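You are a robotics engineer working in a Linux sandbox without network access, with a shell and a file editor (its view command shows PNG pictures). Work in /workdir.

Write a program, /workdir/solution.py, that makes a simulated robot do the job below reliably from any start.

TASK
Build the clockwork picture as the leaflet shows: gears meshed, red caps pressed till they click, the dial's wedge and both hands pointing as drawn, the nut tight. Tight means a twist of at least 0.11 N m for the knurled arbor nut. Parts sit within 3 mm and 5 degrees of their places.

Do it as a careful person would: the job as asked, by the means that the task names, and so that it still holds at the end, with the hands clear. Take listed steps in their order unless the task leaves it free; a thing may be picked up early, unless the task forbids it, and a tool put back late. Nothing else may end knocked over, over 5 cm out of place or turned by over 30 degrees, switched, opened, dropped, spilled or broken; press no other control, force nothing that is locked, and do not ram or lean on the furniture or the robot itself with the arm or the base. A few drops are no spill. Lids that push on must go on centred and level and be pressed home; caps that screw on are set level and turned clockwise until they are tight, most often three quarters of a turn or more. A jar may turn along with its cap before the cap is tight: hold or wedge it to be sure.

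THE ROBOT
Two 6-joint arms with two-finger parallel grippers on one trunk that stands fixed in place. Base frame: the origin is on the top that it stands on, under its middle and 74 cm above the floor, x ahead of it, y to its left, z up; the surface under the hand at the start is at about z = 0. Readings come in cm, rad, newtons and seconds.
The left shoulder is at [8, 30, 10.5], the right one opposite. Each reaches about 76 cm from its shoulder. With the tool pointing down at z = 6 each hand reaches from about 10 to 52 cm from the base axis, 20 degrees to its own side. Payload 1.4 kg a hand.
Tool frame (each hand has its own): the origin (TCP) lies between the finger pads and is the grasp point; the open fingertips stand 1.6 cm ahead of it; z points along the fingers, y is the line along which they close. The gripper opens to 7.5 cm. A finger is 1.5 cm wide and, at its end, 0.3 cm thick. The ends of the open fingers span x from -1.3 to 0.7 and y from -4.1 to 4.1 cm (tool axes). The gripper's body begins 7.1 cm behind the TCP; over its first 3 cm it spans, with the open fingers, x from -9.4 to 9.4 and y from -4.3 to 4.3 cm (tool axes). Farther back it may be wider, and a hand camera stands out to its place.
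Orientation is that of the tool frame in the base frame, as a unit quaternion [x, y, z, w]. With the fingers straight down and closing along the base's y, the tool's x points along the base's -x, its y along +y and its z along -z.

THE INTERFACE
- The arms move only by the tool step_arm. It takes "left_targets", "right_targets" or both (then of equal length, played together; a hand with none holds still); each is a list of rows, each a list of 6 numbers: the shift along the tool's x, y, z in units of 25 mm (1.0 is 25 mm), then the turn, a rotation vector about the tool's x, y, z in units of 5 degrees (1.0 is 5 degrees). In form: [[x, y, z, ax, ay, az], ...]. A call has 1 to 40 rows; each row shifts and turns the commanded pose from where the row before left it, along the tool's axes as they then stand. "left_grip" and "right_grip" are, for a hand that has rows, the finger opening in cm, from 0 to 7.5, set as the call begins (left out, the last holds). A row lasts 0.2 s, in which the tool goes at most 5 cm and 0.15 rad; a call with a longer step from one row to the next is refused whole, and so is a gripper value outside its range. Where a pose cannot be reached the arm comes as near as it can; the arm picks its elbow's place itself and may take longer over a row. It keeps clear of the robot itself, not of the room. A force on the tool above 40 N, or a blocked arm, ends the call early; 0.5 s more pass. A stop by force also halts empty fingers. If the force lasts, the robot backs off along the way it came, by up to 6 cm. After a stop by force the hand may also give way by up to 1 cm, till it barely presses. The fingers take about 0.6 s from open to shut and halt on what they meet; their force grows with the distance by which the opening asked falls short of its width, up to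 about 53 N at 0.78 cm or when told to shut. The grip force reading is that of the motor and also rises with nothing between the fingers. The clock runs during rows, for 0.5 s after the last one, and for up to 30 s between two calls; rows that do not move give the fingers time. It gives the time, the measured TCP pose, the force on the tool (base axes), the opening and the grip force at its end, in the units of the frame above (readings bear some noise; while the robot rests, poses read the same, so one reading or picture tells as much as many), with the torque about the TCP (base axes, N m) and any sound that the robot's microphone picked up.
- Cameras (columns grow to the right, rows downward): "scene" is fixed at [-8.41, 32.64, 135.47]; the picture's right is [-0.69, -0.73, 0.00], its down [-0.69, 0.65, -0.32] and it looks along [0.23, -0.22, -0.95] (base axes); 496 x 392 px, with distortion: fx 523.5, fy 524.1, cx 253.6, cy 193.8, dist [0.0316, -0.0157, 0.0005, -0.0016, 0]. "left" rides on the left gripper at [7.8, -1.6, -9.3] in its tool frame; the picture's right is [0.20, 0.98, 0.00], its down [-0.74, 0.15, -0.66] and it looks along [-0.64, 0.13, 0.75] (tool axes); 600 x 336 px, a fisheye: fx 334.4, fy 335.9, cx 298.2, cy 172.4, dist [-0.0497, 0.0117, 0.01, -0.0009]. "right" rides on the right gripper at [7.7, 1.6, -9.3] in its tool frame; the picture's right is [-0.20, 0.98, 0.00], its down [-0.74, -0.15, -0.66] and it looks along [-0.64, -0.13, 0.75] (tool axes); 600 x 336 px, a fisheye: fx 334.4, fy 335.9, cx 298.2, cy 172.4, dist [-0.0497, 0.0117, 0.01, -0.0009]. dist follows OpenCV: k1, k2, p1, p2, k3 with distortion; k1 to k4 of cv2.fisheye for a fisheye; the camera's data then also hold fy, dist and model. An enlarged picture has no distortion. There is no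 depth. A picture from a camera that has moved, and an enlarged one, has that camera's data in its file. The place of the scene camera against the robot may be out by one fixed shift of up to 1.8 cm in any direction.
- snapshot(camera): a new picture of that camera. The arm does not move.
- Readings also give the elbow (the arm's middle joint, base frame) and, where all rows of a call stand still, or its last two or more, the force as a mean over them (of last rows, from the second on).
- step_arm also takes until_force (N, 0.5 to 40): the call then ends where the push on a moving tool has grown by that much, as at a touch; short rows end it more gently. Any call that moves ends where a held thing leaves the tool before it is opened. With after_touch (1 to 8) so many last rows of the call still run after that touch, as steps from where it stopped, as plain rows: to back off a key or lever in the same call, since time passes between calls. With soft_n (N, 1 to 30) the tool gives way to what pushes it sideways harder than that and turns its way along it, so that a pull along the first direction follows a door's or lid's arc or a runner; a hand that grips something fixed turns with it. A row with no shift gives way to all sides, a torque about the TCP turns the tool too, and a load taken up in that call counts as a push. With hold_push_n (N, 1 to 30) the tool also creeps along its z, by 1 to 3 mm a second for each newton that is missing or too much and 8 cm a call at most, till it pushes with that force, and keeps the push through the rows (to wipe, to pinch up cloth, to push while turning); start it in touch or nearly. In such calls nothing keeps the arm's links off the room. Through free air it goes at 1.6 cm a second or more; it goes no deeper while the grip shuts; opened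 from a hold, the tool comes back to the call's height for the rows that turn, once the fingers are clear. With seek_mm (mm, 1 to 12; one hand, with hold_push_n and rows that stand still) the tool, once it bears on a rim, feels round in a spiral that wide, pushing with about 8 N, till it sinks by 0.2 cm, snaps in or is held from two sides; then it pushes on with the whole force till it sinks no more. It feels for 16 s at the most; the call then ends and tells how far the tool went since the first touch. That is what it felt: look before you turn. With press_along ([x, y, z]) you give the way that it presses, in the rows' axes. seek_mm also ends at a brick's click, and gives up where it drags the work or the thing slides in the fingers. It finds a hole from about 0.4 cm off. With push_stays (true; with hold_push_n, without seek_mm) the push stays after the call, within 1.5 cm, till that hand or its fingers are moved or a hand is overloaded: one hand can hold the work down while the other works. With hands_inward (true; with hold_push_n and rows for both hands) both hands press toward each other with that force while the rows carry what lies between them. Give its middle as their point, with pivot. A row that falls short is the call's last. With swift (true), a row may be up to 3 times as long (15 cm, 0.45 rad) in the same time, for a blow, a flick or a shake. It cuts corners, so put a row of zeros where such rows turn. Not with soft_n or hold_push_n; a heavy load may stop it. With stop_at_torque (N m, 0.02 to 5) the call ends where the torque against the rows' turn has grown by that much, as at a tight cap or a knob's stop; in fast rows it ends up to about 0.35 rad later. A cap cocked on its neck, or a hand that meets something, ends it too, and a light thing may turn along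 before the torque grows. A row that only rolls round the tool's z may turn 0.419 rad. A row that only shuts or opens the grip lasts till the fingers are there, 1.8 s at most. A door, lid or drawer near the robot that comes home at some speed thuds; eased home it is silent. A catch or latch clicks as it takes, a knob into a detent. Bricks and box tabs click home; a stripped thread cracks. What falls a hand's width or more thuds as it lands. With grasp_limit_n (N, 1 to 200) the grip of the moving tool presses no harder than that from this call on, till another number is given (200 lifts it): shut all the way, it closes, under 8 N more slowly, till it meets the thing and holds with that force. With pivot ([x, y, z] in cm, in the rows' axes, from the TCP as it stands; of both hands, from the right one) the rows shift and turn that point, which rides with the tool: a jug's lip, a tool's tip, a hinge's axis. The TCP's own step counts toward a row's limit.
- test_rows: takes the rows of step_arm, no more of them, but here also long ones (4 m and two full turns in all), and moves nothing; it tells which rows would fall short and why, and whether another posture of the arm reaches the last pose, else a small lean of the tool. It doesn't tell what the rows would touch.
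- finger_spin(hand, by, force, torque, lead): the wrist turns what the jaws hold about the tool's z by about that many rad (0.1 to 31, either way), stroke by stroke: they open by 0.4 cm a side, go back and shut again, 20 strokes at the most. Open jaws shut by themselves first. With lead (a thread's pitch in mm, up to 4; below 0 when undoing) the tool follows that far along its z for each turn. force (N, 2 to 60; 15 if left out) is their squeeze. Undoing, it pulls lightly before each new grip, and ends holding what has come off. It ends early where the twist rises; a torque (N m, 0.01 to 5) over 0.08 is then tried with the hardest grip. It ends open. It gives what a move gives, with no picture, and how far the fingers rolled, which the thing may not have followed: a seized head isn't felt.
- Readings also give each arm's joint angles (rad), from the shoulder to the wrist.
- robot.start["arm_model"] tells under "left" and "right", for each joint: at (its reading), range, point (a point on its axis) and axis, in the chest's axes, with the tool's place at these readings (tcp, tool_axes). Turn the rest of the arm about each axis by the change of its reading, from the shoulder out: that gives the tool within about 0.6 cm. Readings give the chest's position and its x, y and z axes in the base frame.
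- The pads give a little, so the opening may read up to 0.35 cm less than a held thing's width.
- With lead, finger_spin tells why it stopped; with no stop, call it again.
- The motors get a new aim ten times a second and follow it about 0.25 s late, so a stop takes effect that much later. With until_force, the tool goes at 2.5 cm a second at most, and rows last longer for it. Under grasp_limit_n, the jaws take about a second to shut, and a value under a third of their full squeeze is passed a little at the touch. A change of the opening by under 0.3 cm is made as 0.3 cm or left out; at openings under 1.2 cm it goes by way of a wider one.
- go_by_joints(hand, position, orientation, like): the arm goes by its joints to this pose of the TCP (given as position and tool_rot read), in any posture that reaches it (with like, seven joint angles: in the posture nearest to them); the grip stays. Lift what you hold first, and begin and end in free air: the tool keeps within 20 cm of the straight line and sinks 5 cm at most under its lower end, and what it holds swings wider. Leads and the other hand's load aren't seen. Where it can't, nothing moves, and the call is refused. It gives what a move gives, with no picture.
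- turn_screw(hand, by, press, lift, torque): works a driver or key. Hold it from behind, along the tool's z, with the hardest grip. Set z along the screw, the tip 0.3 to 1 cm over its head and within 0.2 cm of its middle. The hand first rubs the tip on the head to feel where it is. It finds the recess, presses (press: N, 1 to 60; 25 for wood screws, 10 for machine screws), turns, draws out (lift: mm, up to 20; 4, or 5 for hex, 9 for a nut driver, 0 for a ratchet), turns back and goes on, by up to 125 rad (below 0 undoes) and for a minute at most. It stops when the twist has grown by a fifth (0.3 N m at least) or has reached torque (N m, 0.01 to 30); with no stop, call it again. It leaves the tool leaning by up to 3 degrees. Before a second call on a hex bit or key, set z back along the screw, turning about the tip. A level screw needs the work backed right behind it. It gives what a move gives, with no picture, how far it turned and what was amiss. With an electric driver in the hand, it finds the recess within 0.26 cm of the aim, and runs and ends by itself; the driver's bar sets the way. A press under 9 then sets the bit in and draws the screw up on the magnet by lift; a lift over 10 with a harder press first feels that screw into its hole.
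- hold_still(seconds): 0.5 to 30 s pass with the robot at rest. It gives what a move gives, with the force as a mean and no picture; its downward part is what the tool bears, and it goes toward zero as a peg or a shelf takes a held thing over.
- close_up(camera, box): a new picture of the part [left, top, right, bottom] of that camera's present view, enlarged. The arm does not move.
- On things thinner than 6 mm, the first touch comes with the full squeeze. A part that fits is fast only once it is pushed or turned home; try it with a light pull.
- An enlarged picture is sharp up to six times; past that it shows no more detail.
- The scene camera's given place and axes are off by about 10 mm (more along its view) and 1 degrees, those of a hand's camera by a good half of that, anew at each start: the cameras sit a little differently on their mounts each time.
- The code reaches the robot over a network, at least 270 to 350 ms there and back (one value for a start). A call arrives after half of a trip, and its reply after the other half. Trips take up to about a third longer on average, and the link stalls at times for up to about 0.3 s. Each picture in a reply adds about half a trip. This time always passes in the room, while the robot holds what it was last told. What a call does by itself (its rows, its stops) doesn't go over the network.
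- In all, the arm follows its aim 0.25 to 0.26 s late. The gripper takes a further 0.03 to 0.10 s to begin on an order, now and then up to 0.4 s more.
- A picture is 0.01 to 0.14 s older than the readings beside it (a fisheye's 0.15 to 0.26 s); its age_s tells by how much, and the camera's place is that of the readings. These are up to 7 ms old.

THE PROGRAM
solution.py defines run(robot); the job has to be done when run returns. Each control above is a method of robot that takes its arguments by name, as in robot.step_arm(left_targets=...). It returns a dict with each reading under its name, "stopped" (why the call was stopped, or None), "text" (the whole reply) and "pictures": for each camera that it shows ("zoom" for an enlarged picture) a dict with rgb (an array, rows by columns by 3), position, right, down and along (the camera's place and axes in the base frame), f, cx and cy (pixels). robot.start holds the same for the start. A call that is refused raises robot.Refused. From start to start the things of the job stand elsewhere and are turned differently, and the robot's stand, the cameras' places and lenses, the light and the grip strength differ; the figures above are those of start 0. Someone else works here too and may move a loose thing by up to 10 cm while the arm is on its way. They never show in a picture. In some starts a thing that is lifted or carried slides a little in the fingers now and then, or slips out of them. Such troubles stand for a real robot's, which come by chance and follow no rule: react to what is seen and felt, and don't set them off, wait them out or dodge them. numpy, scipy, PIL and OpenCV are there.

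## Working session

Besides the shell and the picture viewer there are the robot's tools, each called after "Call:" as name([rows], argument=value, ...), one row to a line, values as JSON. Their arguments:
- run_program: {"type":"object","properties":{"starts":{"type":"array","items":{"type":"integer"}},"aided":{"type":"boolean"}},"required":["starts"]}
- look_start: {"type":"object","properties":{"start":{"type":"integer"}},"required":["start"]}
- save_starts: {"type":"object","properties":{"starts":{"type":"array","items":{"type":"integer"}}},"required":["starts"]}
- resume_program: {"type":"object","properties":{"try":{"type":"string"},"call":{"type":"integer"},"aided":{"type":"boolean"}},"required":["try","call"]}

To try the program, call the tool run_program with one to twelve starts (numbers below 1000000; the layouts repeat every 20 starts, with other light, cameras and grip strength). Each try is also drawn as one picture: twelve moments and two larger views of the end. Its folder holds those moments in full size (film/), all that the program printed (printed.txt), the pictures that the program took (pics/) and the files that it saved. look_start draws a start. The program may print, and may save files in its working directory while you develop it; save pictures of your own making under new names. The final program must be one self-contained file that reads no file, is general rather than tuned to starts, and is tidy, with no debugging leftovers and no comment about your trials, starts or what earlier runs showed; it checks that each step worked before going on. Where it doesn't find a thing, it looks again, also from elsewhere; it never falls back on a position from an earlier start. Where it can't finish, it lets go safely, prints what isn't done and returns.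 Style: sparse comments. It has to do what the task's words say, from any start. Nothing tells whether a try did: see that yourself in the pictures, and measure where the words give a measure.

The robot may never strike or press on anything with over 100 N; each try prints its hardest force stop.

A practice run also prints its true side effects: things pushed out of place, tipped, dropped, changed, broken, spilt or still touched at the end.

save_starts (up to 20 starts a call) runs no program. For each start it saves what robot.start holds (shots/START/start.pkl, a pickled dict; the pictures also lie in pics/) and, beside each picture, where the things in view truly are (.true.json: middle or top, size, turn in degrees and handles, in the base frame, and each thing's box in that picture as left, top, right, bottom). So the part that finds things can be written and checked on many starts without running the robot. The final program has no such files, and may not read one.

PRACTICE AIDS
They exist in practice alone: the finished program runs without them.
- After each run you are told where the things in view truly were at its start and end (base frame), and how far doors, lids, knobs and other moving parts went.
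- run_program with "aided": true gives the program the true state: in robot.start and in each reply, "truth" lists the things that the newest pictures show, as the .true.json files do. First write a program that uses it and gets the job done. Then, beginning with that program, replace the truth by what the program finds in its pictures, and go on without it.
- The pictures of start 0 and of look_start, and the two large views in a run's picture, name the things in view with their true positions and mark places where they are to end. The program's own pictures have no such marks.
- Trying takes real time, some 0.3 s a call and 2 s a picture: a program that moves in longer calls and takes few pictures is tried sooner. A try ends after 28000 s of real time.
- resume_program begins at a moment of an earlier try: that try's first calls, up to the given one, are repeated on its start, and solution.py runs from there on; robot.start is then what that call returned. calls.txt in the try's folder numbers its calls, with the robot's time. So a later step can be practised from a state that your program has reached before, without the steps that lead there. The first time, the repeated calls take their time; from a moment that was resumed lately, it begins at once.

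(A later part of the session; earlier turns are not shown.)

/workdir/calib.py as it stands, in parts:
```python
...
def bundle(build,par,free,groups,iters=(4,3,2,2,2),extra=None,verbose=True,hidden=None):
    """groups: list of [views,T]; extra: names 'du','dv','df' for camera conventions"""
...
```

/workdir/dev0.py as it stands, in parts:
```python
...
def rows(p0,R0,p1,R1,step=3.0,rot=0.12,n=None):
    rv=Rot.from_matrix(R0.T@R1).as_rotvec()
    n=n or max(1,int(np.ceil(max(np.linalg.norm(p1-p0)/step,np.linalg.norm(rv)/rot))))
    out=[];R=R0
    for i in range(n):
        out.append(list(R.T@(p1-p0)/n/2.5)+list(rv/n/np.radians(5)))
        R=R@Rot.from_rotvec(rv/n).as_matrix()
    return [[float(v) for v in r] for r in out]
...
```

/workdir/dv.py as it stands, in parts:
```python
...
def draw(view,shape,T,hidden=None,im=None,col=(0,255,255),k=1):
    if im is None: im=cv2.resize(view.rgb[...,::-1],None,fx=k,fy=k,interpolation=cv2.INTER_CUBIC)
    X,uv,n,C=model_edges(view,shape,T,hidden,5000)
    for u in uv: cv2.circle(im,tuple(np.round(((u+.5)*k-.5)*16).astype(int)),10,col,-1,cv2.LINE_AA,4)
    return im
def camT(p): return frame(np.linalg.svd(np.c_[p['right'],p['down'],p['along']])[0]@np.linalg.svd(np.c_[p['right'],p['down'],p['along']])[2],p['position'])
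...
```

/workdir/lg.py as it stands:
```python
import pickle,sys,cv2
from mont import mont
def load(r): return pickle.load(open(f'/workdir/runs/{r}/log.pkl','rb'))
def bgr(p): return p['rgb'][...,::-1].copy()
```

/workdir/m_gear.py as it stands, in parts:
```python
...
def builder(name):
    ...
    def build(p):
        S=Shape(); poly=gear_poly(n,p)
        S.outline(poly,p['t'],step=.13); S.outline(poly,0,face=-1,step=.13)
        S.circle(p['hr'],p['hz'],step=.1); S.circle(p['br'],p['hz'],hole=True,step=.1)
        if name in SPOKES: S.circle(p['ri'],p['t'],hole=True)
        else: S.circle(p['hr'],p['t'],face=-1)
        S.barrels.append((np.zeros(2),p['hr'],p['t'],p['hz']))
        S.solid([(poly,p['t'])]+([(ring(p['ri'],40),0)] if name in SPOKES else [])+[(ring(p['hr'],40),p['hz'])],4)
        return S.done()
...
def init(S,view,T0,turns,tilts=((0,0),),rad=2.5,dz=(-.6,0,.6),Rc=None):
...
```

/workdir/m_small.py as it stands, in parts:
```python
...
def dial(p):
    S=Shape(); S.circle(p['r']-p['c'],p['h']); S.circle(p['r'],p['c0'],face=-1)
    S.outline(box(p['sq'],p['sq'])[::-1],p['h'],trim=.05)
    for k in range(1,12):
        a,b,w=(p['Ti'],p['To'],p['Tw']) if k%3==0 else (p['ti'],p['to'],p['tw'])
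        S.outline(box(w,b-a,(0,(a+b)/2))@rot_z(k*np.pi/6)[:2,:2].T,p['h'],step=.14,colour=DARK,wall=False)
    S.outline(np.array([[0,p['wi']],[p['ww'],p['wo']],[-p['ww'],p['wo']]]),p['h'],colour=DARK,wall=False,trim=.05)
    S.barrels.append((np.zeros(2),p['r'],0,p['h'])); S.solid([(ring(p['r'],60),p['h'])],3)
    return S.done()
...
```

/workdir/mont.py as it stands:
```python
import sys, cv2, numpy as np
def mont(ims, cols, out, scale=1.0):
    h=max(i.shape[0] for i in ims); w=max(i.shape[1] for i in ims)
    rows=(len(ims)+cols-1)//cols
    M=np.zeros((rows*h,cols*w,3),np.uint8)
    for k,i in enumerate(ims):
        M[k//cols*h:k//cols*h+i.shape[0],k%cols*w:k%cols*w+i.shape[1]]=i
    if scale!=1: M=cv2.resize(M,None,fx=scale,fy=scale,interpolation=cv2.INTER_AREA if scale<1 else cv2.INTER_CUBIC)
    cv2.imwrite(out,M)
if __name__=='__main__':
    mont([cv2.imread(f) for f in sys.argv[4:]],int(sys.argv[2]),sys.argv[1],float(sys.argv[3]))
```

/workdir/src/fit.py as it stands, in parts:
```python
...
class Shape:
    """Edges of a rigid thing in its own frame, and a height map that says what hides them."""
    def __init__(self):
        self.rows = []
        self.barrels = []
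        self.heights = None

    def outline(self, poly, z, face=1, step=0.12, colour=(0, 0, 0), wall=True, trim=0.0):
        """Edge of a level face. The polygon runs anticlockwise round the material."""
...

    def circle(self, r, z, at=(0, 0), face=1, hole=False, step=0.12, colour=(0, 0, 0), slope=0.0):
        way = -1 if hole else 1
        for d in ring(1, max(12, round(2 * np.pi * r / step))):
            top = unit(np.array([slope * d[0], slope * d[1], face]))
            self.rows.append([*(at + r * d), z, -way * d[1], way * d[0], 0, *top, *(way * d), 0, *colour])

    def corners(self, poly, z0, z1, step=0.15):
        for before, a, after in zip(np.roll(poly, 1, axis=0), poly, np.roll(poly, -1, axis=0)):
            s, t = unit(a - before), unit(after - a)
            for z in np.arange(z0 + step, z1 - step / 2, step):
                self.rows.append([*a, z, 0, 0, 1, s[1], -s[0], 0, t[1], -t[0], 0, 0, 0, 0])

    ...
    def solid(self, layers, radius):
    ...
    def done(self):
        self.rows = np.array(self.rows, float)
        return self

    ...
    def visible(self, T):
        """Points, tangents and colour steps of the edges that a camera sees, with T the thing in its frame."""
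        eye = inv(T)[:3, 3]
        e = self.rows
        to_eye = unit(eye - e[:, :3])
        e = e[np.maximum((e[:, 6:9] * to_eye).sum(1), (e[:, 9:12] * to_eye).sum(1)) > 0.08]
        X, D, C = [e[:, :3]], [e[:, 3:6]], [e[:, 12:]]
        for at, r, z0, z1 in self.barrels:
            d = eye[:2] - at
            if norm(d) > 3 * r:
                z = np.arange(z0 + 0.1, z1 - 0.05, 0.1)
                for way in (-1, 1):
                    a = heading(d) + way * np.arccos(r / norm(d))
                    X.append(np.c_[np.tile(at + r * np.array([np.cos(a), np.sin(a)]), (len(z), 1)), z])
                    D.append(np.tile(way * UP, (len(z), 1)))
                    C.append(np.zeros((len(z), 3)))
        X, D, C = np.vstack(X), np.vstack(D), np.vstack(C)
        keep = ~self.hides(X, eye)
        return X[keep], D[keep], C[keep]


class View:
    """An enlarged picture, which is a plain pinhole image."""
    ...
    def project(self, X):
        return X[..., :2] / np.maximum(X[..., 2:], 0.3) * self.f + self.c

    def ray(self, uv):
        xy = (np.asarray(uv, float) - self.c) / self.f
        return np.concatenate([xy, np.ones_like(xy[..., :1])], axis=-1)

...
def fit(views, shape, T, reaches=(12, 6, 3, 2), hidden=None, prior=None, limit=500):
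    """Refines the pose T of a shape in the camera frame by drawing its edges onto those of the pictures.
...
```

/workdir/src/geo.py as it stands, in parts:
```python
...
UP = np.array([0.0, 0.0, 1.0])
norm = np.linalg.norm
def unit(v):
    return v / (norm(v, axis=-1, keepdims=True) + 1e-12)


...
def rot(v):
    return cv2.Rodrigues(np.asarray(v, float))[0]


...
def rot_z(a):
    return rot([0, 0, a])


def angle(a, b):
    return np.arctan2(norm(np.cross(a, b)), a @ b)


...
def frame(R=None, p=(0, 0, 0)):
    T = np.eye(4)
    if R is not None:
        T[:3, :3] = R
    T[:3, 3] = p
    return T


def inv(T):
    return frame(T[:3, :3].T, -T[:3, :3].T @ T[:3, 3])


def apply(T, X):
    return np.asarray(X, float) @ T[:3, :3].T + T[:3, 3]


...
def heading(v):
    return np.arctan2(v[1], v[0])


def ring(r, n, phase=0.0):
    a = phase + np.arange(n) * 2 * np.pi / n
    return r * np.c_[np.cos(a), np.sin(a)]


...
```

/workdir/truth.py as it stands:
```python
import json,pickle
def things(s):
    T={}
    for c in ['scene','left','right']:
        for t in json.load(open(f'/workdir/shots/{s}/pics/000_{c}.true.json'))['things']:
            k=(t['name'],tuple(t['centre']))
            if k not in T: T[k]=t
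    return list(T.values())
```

View /workdir/v/a.png

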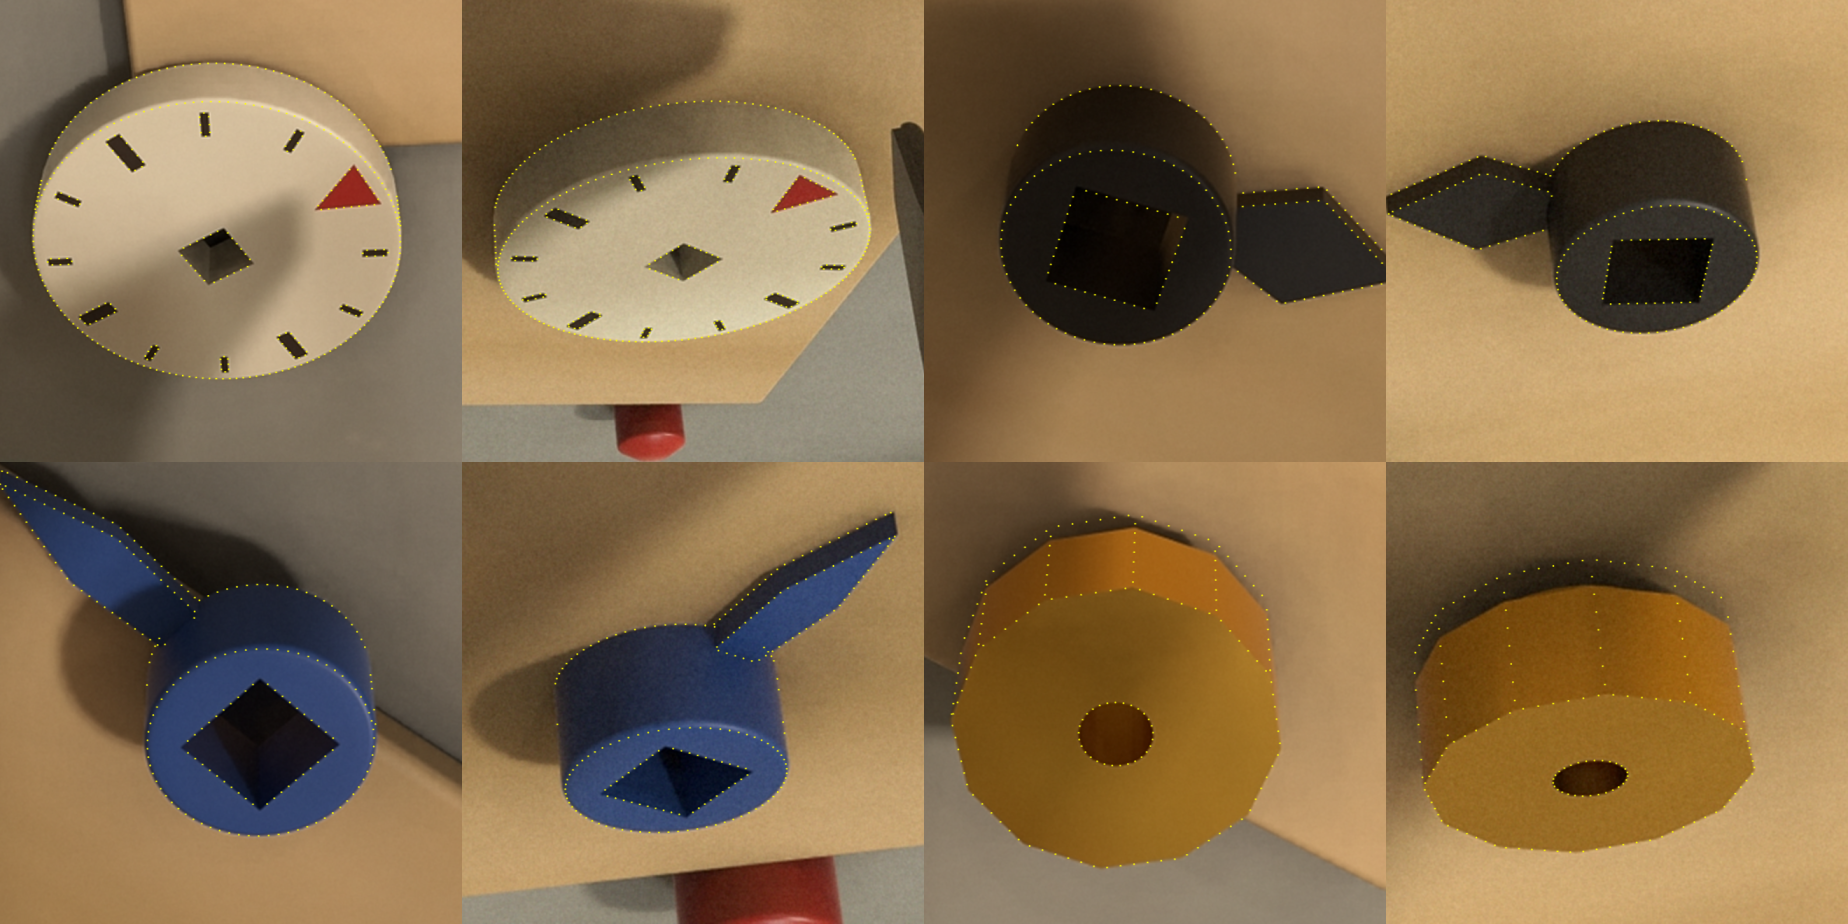

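```bash
cd /workdir && python -c "
from lg import *
L=load('008_start31')
mont([bgr(L[i][4]) for i in (17,18,19,20,12,13,14,15)],4,'v/a.png',0.75)
for i in (17,): print({k:v for k,v in L[i][4].items() if k!='rgb'})
"; ls runs/008_start31; python - <<'EOF'
import sys; sys.path.insert(0,'/workdir')
from truth import *
import numpy as np
for s in range(20):
    T=things(s); sl=[t for t in T if 'slate' in t['name']][0]
    print(s,sl['centre'][:2],sl['yaw'],[(t['name'][:9],t['centre'],t.get('yaw')) for t in T if 'leaflet' in t['name']], 'far',sorted([(t['centre'][0],t['centre'][1],t['name'][:5]) for t in T if 'board' not in t['name'] and 'leaf' not in t['name'] and abs(t['centre'][1]-sl['centre'][1])<28])[-2:])
EOF
```

```text
{'position': array([15.28, 16.7 , 26.39]), 'right': array([ 0.6272,  0.7789, -0.005 ]), 'down': array([ 0.5847, -0.4665,  0.6637]), 'along': array([ 0.5146, -0.4192, -0.748 ]), 'f': 318.6, 'cx': 296.2, 'cy': 416.8, 'age_s': 0.196}
calls.txt
film
film.png
log.pkl
log.txt
pics
printed.txt
solution.py
0 [29.1, 0.2] -87.0 [] far [(36.9, -26.7, 'red a'), (39.9, -18.7, 'knurl')]
1 [26.1, 14.4] 170.0 [] far [(34.0, -6.7, 'clock'), (39.5, 35.3, 'black')]
2 [31.5, -0.6] 169.0 [] far [(31.5, -0.6, 'paint'), (38.4, -22.1, 'clock')]
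3 [24.2, 14.4] -88.0 [('clockwork', [49.7, 16.3, 13.3], -87.0)] far [(29.5, 37.2, 'black'), (34.9, -11.2, 'knurl')]
4 [29.6, 10.4] -97.0 [] far [(37.6, -10.3, 'knurl'), (37.8, 35.4, 'black')]
5 [26.6, 0.8] -173.0 [] far [(44.8, -24.3, 'red a'), (45.2, -14.4, 'red a')]
6 [21.5, 5.0] 2.0 [('clockwork', [48.6, -7.1, 13.3], -91.0)] far [(21.5, 5.0, 'paint'), (28.2, -20.4, 'clock')]
7 [34.8, 16.2] -90.0 [] far [(34.8, 16.2, 'paint'), (43.7, 36.0, 'coppe')]
8 [34.5, 5.0] -90.0 [] far [(42.7, 24.8, 'coppe'), (45.3, -11.0, 'red a')]
9 [31.5, 6.5] -175.0 [] far [(40.8, -15.1, 'red a'), (44.6, -12.8, 'red a')]
10 [31.4, 12.8] 6.0 [] far [(39.2, 30.2, 'coppe'), (41.1, 39.6, 'black')]
11 [34.5, 5.0] -90.0 [] far [(33.7, -17.2, 'clock'), (34.5, 5.0, 'paint')]
12 [34.2, 6.2] -93.0 [] far [(42.8, 33.8, 'coppe'), (45.4, -19.4, 'clock')]
13 [32.2, 1.7] -17.0 [] far [(37.2, -17.2, 'blue '), (45.2, -23.3, 'red a')]
14 [35.0, 16.3] -92.0 [] far [(41.8, 44.3, 'black'), (45.4, -6.7, 'red a')]
15 [35.3, 6.7] -89.0 [] far [(43.6, -20.5, 'red a'), (43.7, 33.4, 'coppe')]
16 [29.5, 0.0] -90.0 [] far [(36.4, -16.6, 'red a'), (38.3, 19.1, 'coppe')]
17 [31.3, 9.5] -87.0 [] far [(37.5, 29.7, 'coppe'), (39.3, -17.5, 'red a')]
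18 [30.8, 10.4] -92.0 [] far [(30.8, 10.4, 'paint'), (38.5, -8.9, 'clock')]
19 [26.1, 4.7] 3.0 [] far [(36.6, 29.2, 'coppe'), (37.7, -9.9, 'clock')]
```

View /workdir/v/a.png

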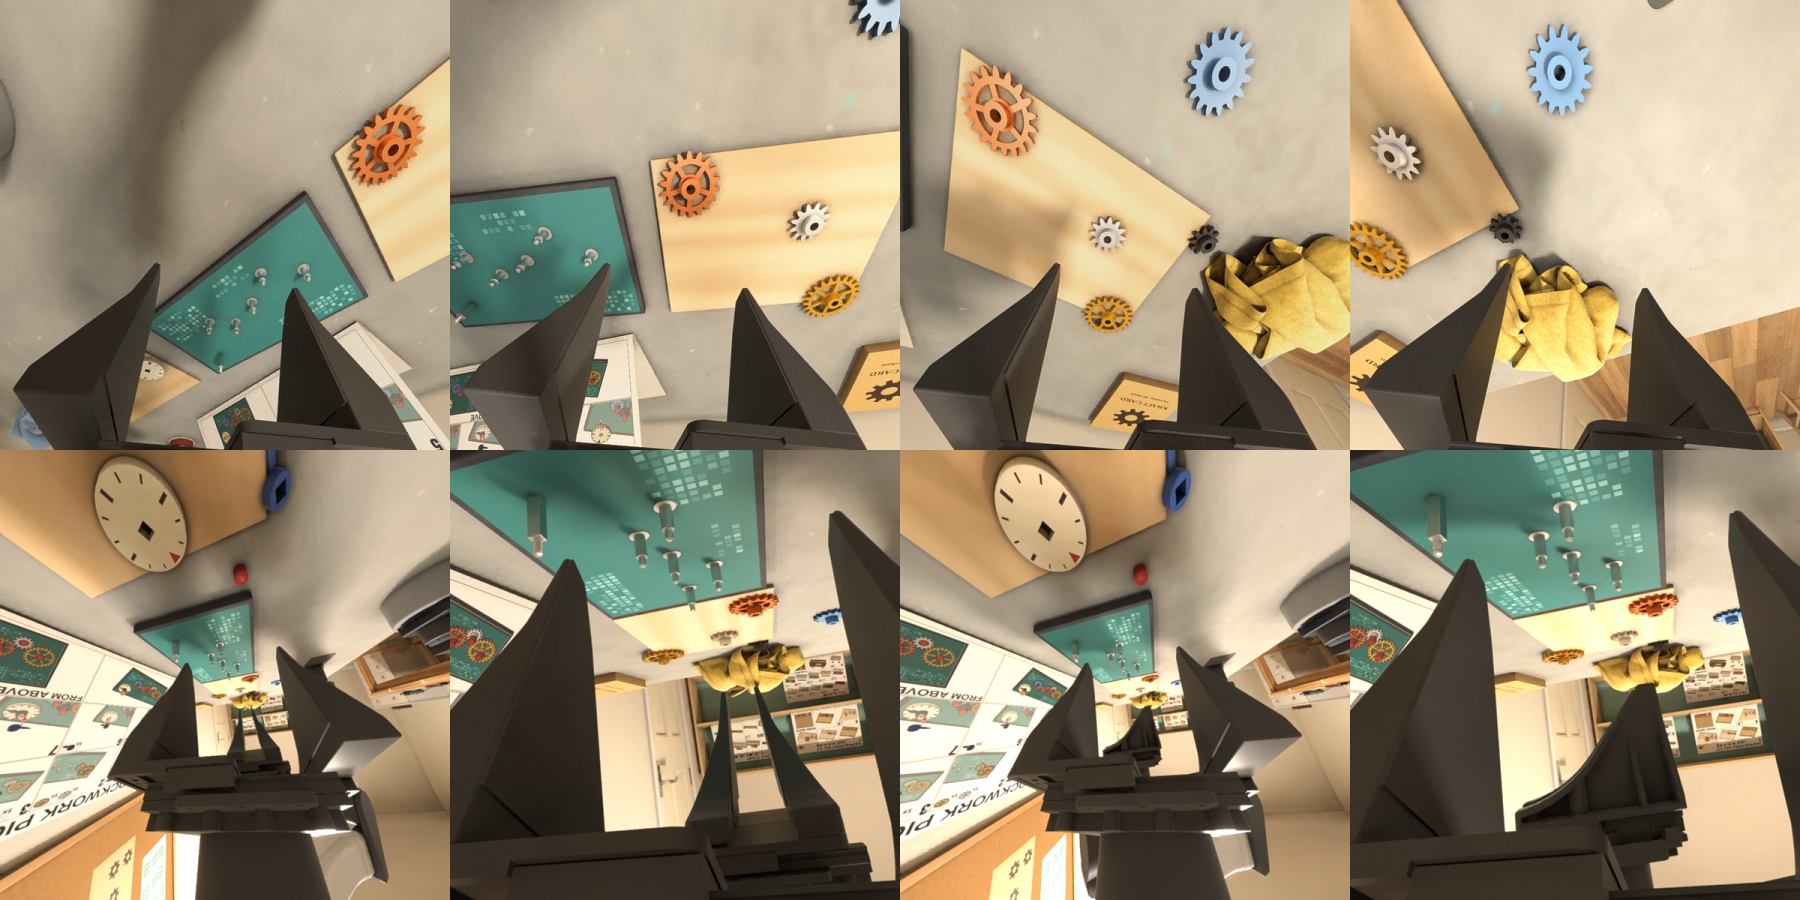

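```bash
cd /workdir && python - <<'EOF'
s=open('src/fit.py').read()
old=s[s.index("    def circle(self"):s.index("    def corners(self")]
new='''    def circle(self, r, z, at=(0, 0), face=1, hole=False, step=0.12):
        way = -1 if hole else 1
        for d in ring(1, max(12, round(2 * np.pi * r / step))):
            self.rows.append([*(at + r * d), z, -way * d[1], way * d[0], 0, 0, 0, face, *(way * d), 0, 0, 0, 0])

    def lathe(self, profile, step=0.07):
        """A convex body of revolution, given as (radius, height) from the bottom's middle to the top's."""
        profile = np.array(profile, float)
        along = unit(np.diff(profile, axis=0))
        for (r, z), s, t in zip(profile[1:-1], along, along[1:]):
            for d in ring(1, max(12, round(2 * np.pi * r / step))):
                row = [*(r * d), z, -d[1], d[0], 0, *(s[1] * d), -s[0], *(t[1] * d), -t[0], 0, 0, 0]
                (self.rows if s @ t < 0.7 else self.soft).append(row)
        self.cones += [(np.zeros(2), *a, *b) for a, b in zip(profile, profile[1:]) if b[1] > a[1] + 0.01]

'''
s=s.replace(old,new)
s=s.replace('''        self.rows = []
        self.barrels = []
''','''        self.rows, self.soft, self.cones = [], [], []
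''')
s=s.replace("        self.rows = np.array(self.rows, float)\n","        self.rows, self.soft = np.array(self.rows, float), np.array(self.soft, float).reshape(-1, 15)\n")
old=s[s.index("        e = self.rows\n"):s.index("        X, D, C = np.vstack(X)")]
new='''        facing = [[(e[:, k:k + 3] * unit(eye - e[:, :3])).sum(1) for k in (6, 9)] for e in (self.rows, self.soft)]
        e = np.vstack([self.rows[np.maximum(*facing[0]) > 0.08], self.soft[np.multiply(*facing[1]) < 0]])
        X, D, C = [e[:, :3]], [e[:, 3:6]], [e[:, 12:]]
        for at, r0, z0, r1, z1 in self.cones:
            d = eye[:2] - at
            cosine = (r0 + (r1 - r0) / (z1 - z0) * (eye[2] - z0)) / (norm(d) + 1e-9)
            n = round(np.hypot(r1 - r0, z1 - z0) / 0.08)
            for way in (-1, 1) if abs(cosine) < 0.97 and n else ():
                a = heading(d) + way * np.arccos(cosine)
                ends = np.array([[at[0] + r * np.cos(a), at[1] + r * np.sin(a), z] for r, z in ((r0, z0), (r1, z1))])
                X.append(ends[0] + (np.arange(n)[:, None] + 0.5) / n * (ends[1] - ends[0]))
                D.append(np.tile(way * unit(ends[1] - ends[0]), (n, 1)))
                C.append(np.zeros((n, 3)))
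'''
s=s.replace(old,new)
s=s.replace("    def corners(self","""    def barrel(self, r, z0, z1, at=(0, 0)):
        self.cones.append((np.array(at, float), r, z0, r, z1))

    def corners(self""")
open('src/fit.py','w').write(s)
for f in('m_gear.py','m_small.py'):
    t=open(f).read()
    t=t.replace("S.barrels.append((np.zeros(2),p['hr'],p['t'],p['hz']))","S.barrel(p['hr'],p['t'],p['hz'])").replace("S.barrels.append((np.zeros(2),p['r'],0,p['h']))","S.barrel(p['r'],0,p['h'])")
    open(f,'w').write(t)
EOF
cat > m_cap.py <<'EOF'
from m_small import *
from scipy.optimize import least_squares
def cap(p):
    S=Shape(); S.lathe([(0,0),(.8,0),(.8,p['z1']),(p['r2'],p['z2']),(p['r3'],p['z3']),(0,p['z4'])]); S.circle(p['br'],0,face=-1,hole=True,step=.06)
    return S.done()
def nut(p):
    S=Shape(); poly=ring(p['r'],12)
    S.outline(poly,1.2,step=.1); S.outline(poly,p['z0'],face=-1,step=.1); S.corners(poly,p['z0'],1.2); S.circle(p['br'],1.2,hole=True,step=.06)
    S.solid([(poly,1.2)],2)
    return S.done()
A=load('007_start4');B=load('007_start5'); ims=[]
p=dict(r=1.25,z0=.3,br=.28);G=[]
for s,l in((4,A[21]),(5,B[11])):
    v=View(l[4]); t=[t for t in things(s) if 'nut' in t['name']][0]
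    F=init(nut(p),v,inv(camT(l[4]))@frame(None,np.array(t['centre'])-[0,0,.6]),np.radians(np.arange(0,30,6))); G.append([[v],F.T])
p=bundle(nut,p,['z0','br'],G,(12,10,8,6,5,4,3,3,2))
p=dict(z1=1.0,r2=.72,z2=1.15,r3=.35,z3=1.35,z4=1.4,br=.27); G=[]
for s,l,tl in((4,A[17],np.pi),(4,A[19],0),(5,B[7],0),(5,B[9],np.pi/2)):
    v=View(l[4]); C=camT(l[4])
    red=(v.fine[...,0]>2*v.fine[...,1]); n,lab,st,cen=cv2.connectedComponentsWithStats(red.astype(np.uint8)); k=1+st[1:,4].argmax()
    d=v.ray(cen[k])*v.f*1.7/np.sqrt(st[k,4]*4/np.pi)
    fs=[]
    for a in (np.arange(12)*np.pi/6 if tl==np.pi/2 else [0]):
        R=C[:3,:3].T@rot_z(a)@rot([tl,0,0]); fs.append(init(cap(p),v,frame(R,d-R@[0,0,.7]),[0],dz=(-1.5,-1,-.5,0,.5,1,1.5),rad=.5))
    F=max(fs,key=lambda f:f.score); W=C@F.T; print(round(F.score,2),W[:3,3].round(2),np.degrees(angle(W[:3,2],UP)).round(1)); G.append([[v],F.T])
    im=draw(v,cap(p),F.T,k=3); c=(v.project(apply(F.T,[0,0,.7]))*3).astype(int); ims.append(im[c[1]-330:c[1]+330,c[0]-330:c[0]+330])
    im=cv2.resize(v.rgb[...,::-1],None,fx=3,fy=3,interpolation=cv2.INTER_CUBIC); ims.append(np.clip(im[c[1]-330:c[1]+330,c[0]-330:c[0]+330]*1.6,0,255).astype(np.uint8))
mont(ims,4,'v/a.png',.7); pickle.dump([g[1] for g in G],open('capT.pkl','wb'))
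EOF
python m_cap.py
```

```text
Traceback (most recent call last):
  File "/workdir/m_cap.py", line 16, in <module>
    p=bundle(nut,p,['z0','br'],G,(12,10,8,6,5,4,3,3,2))
  File "/workdir/calib.py", line 32, in bundle
    J=np.vstack(Js);off=np.vstack(ms);W=np.vstack(ws); d=np.zeros(N); rows=np.arange(len(J))
ValueError: need at least one array to concatenate
```

View /workdir/v/a.png

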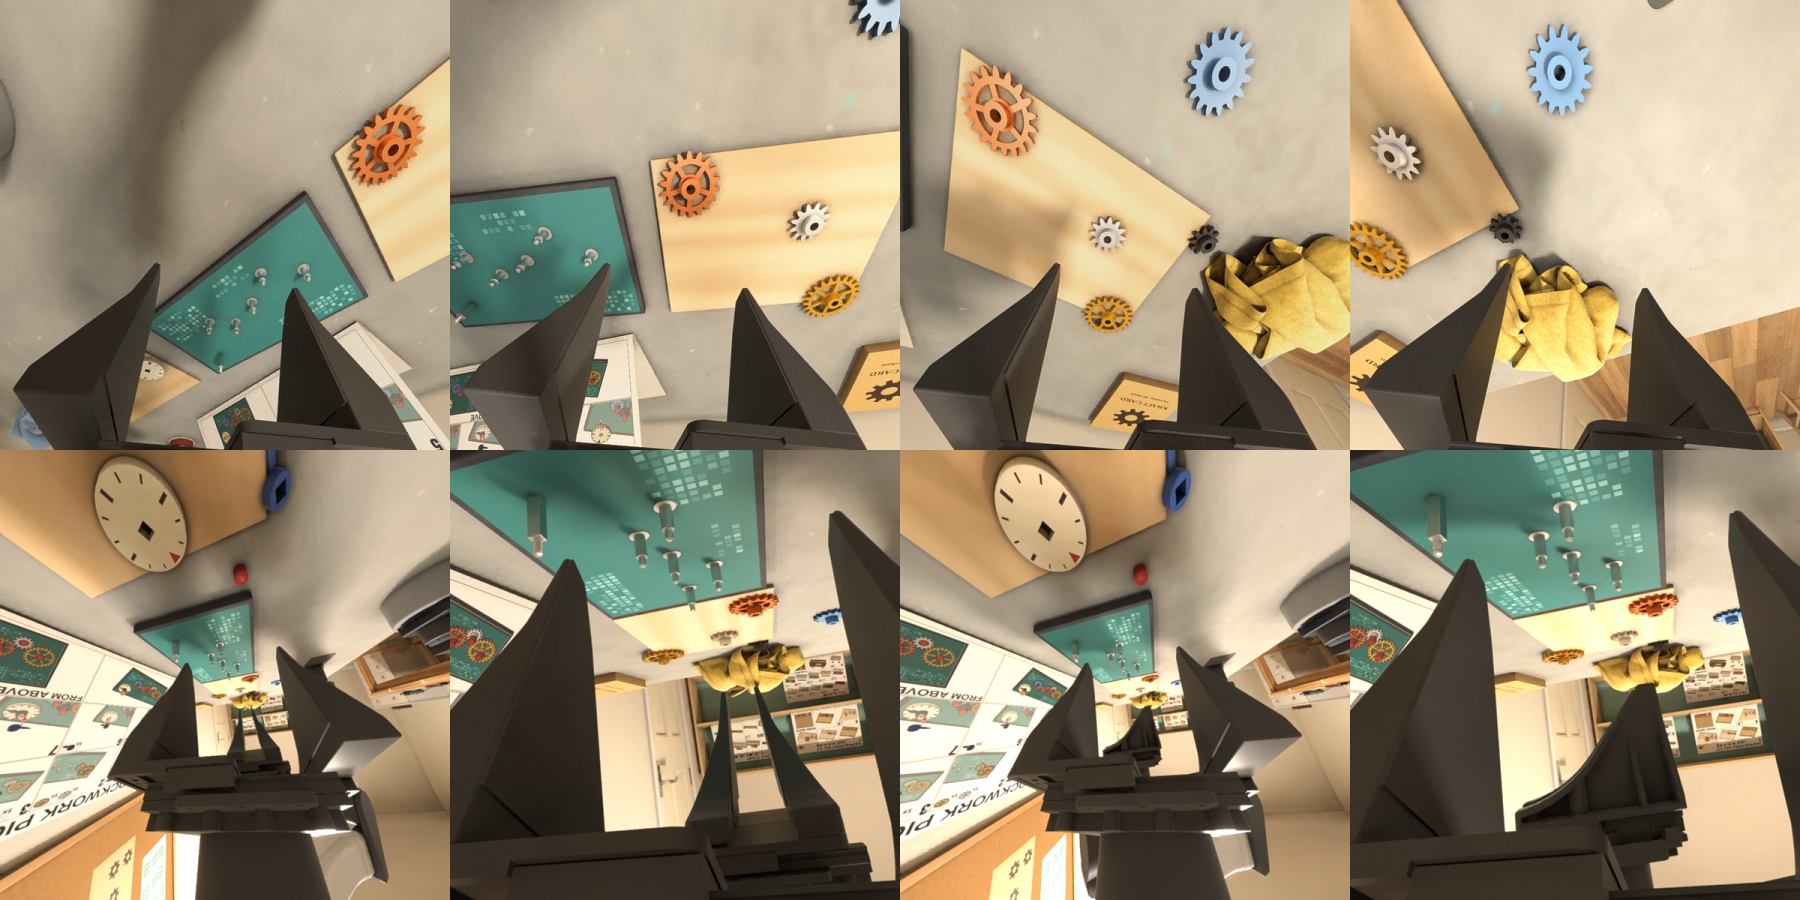

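```bash
cd /workdir && sed -i "s/p=bundle(nut,p,\['z0','br'\],G,(12,10,8,6,5,4,3,3,2))/print([g[1][:3,3] for g in G],F.score); p=bundle(nut,p,['z0','br'],G,(6,5,4,3,3,2))/" m_cap.py && python m_cap.py 2>&1 | tail -12; sed -n '/def visible/,/return X\[keep/p' src/fit.py
```

```text
[array([ -2.34016934, -15.75712347,   3.03850109]), array([10.41067745, -1.60408746, 21.03325054])] 0.0
Traceback (most recent call last):
  File "/workdir/m_cap.py", line 16, in <module>
    print([g[1][:3,3] for g in G],F.score); p=bundle(nut,p,['z0','br'],G,(6,5,4,3,3,2))
                                              ~~~~~~^^^^^^^^^^^^^^^^^^^^^^^^^^^^^^^^^^^
  File "/workdir/calib.py", line 32, in bundle
    J=np.vstack(Js);off=np.vstack(ms);W=np.vstack(ws); d=np.zeros(N); rows=np.arange(len(J))
ValueError: need at least one array to concatenate
    def visible(self, T):
        """Points, tangents and colour steps of the edges that a camera sees, with T the thing in its frame."""
        eye = inv(T)[:3, 3]
        facing = [[(e[:, k:k + 3] * unit(eye - e[:, :3])).sum(1) for k in (6, 9)] for e in (self.rows, self.soft)]
        e = np.vstack([self.rows[np.maximum(*facing[0]) > 0.08], self.soft[np.multiply(*facing[1]) < 0]])
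        X, D, C = [e[:, :3]], [e[:, 3:6]], [e[:, 12:]]
        for at, r0, z0, r1, z1 in self.cones:
            d = eye[:2] - at
            cosine = (r0 + (r1 - r0) / (z1 - z0) * (eye[2] - z0)) / (norm(d) + 1e-9)
            n = round(np.hypot(r1 - r0, z1 - z0) / 0.08)
            for way in (-1, 1) if abs(cosine) < 0.97 and n else ():
                a = heading(d) + way * np.arccos(cosine)
                ends = np.array([[at[0] + r * np.cos(a), at[1] + r * np.sin(a), z] for r, z in ((r0, z0), (r1, z1))])
                X.append(ends[0] + (np.arange(n)[:, None] + 0.5) / n * (ends[1] - ends[0]))
                D.append(np.tile(way * unit(ends[1] - ends[0]), (n, 1)))
                C.append(np.zeros((n, 3)))
        X, D, C = np.vstack(X), np.vstack(D), np.vstack(C)
        keep = ~self.hides(X, eye)
        return X[keep], D[keep], C[keep]
```

```bash
cd /workdir && sed -i "s/if 'nut' in/if 'arbor nut' in/" m_cap.py && python m_cap.py 2>&1 | tail -12
```

```text
[array([ 0.931234  , -2.94892195, 17.89069593]), array([ 0.16143042, -0.93780437, 17.48497399])] 0.7642645310148273
rms 0.148 inl 0.80 z0=0.2961(2) br=0.2805(1) {}
0.6 [15.99 -9.44  1.43] 176.7
0.64 [ 30.89 -17.32   0.3 ] 5.7
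0.62 [ 40.48 -36.09   1.91] 4.1
0.64 [ 36.55 -42.43   2.23] 91.9
```

View /workdir/v/a.png

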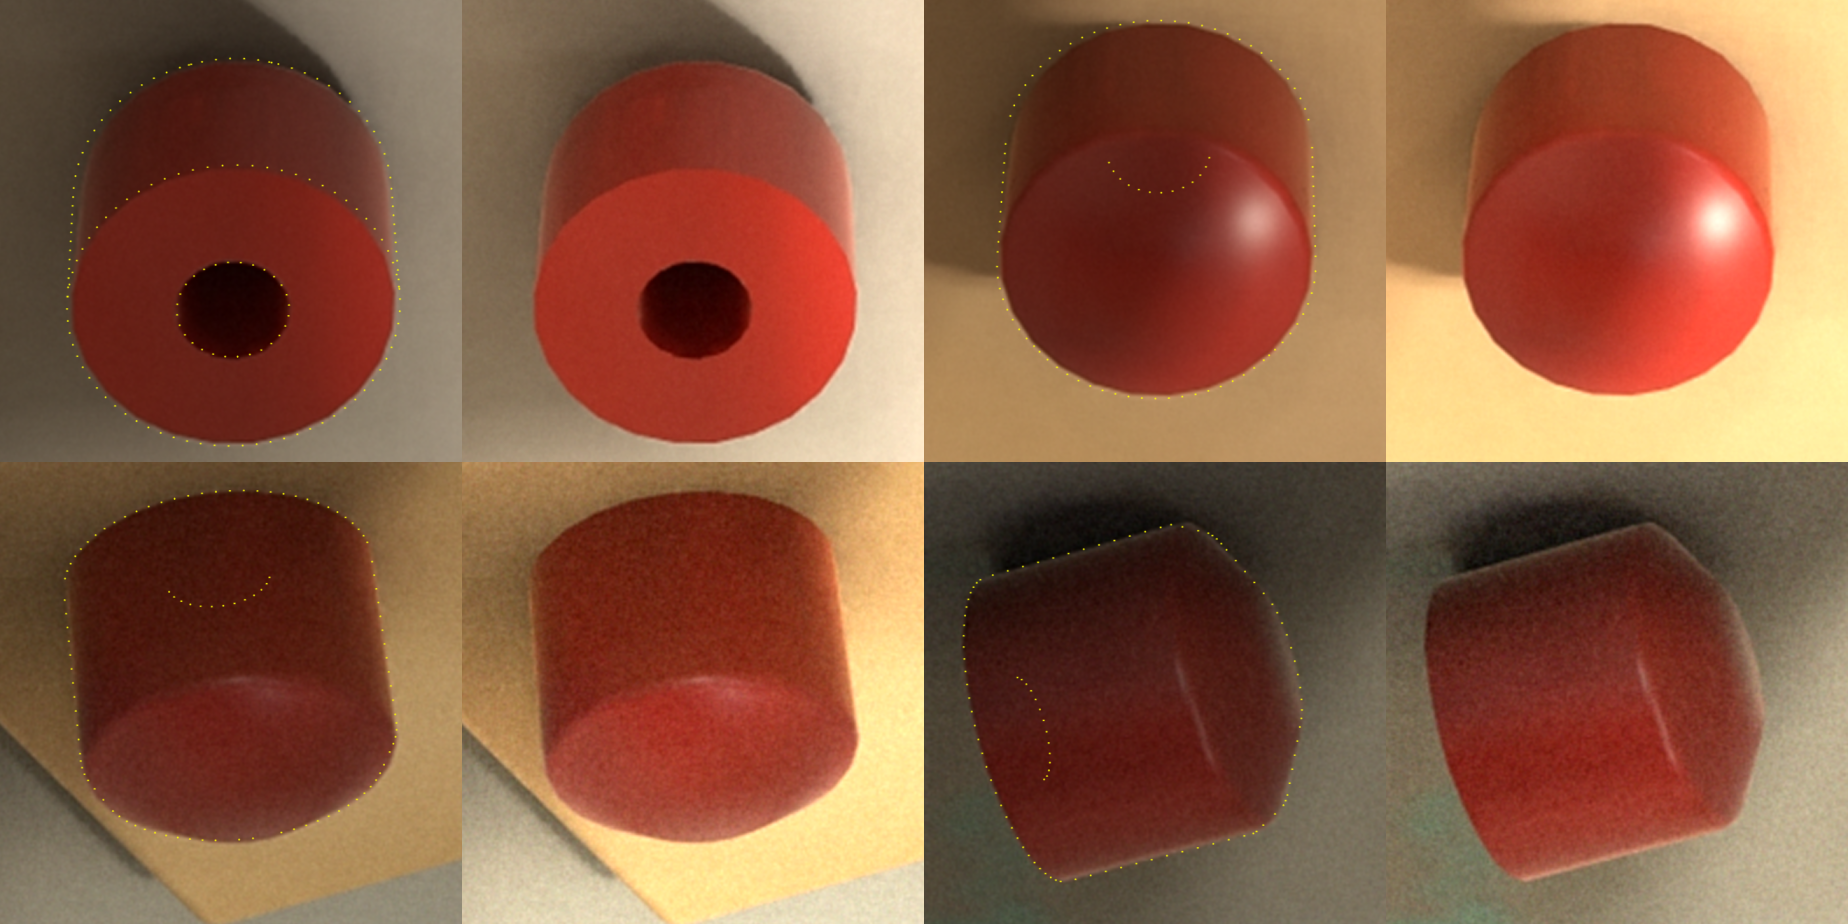

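```bash
cd /workdir && python - <<'EOF'
s=open('src/fit.py').read()
s=s.replace("""            self.rows.append([*(at + r * d), z, -way * d[1], way * d[0], 0, 0, 0, face, *(way * d), 0, 0, 0, 0])""",
"""            side = [0, 0, face] if hole else [*d, 0]
            self.rows.append([*(at + r * d), z, -way * d[1], way * d[0], 0, 0, 0, face, *side, 0, 0, 0])""")
s=s.replace("s @ t < 0.7","s @ t < 0.8")
open('src/fit.py','w').write(s)
EOF
cat > m_cap2.py <<'EOF'
from m_small import *
from scipy.optimize import minimize
def cap(x):
    S=Shape(); S.lathe([(0,0),(.8,0),(.8,x[0]),(x[1],x[2]),(0,x[3])]); S.circle(x[4],0,face=-1,hole=True,step=.06)
    return S.done()
A=load('007_start4');B=load('007_start5'); V=[View(l[4]) for l in (A[17],A[19],B[7],B[9])]; Ts=pickle.load(open('capT.pkl','rb'))
x=np.array([1.05,.5,1.3,1.4,.28])
for it in range(2):
    Ts=[fit([v],cap(x),T,(8,6,5,4,4,3,3)).T for v,T in zip(V,Ts)]
    o=minimize(lambda x:-sum(fit([v],S,T,(4,3,3)).score for S in [cap(x)] for v,T in zip(V,Ts)),x,method='Nelder-Mead',options=dict(maxfev=150,initial_simplex=np.vstack([x,x+np.diag([.04,.08,.03,.02,.01])])))
    x=o.x; print(x.round(3),o.fun)
ims=[]
for v,T,l in zip(V,Ts,(A[17],A[19],B[7],B[9])):
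    F=fit([v],cap(x),T,(4,3,3,2)); W=camT(l[4])@F.T; print(round(F.score,2),W[:3,3].round(2),np.degrees(angle(W[:3,2],UP)).round(1),np.sqrt(np.diag(np.linalg.inv(F.info+np.eye(6)))).round(3))
    im=draw(v,cap(x),F.T,k=3); c=(v.project(apply(F.T,[0,0,.7]))*3).astype(int); ims.append(im[c[1]-330:c[1]+330,c[0]-330:c[0]+330])
mont(ims,4,'v/a.png',.6)
EOF
time python m_cap2.py
```

```text
[1.106 0.506 1.316 1.386 0.282] -2.934185176809521
[1.104 0.499 1.318 1.395 0.28 ] -2.9328272167355607
0.84 [16.17 -9.15  0.91] 175.6 [0.004 0.005 0.035 0.07  0.635 0.765]
0.74 [ 31.21 -17.21  -0.21] 2.6 [0.005 0.008 0.042 0.048 0.635 0.741]
0.74 [ 40.78 -36.17   1.74] 4.8 [0.004 0.003 0.032 0.096 0.855 0.48 ]
0.6 [ 36.73 -42.57   2.11] 92.2 [0.004 0.004 0.089 0.069 0.015 0.018]
real	0m11.190s
user	0m11.255s
sys	0m0.176s
```

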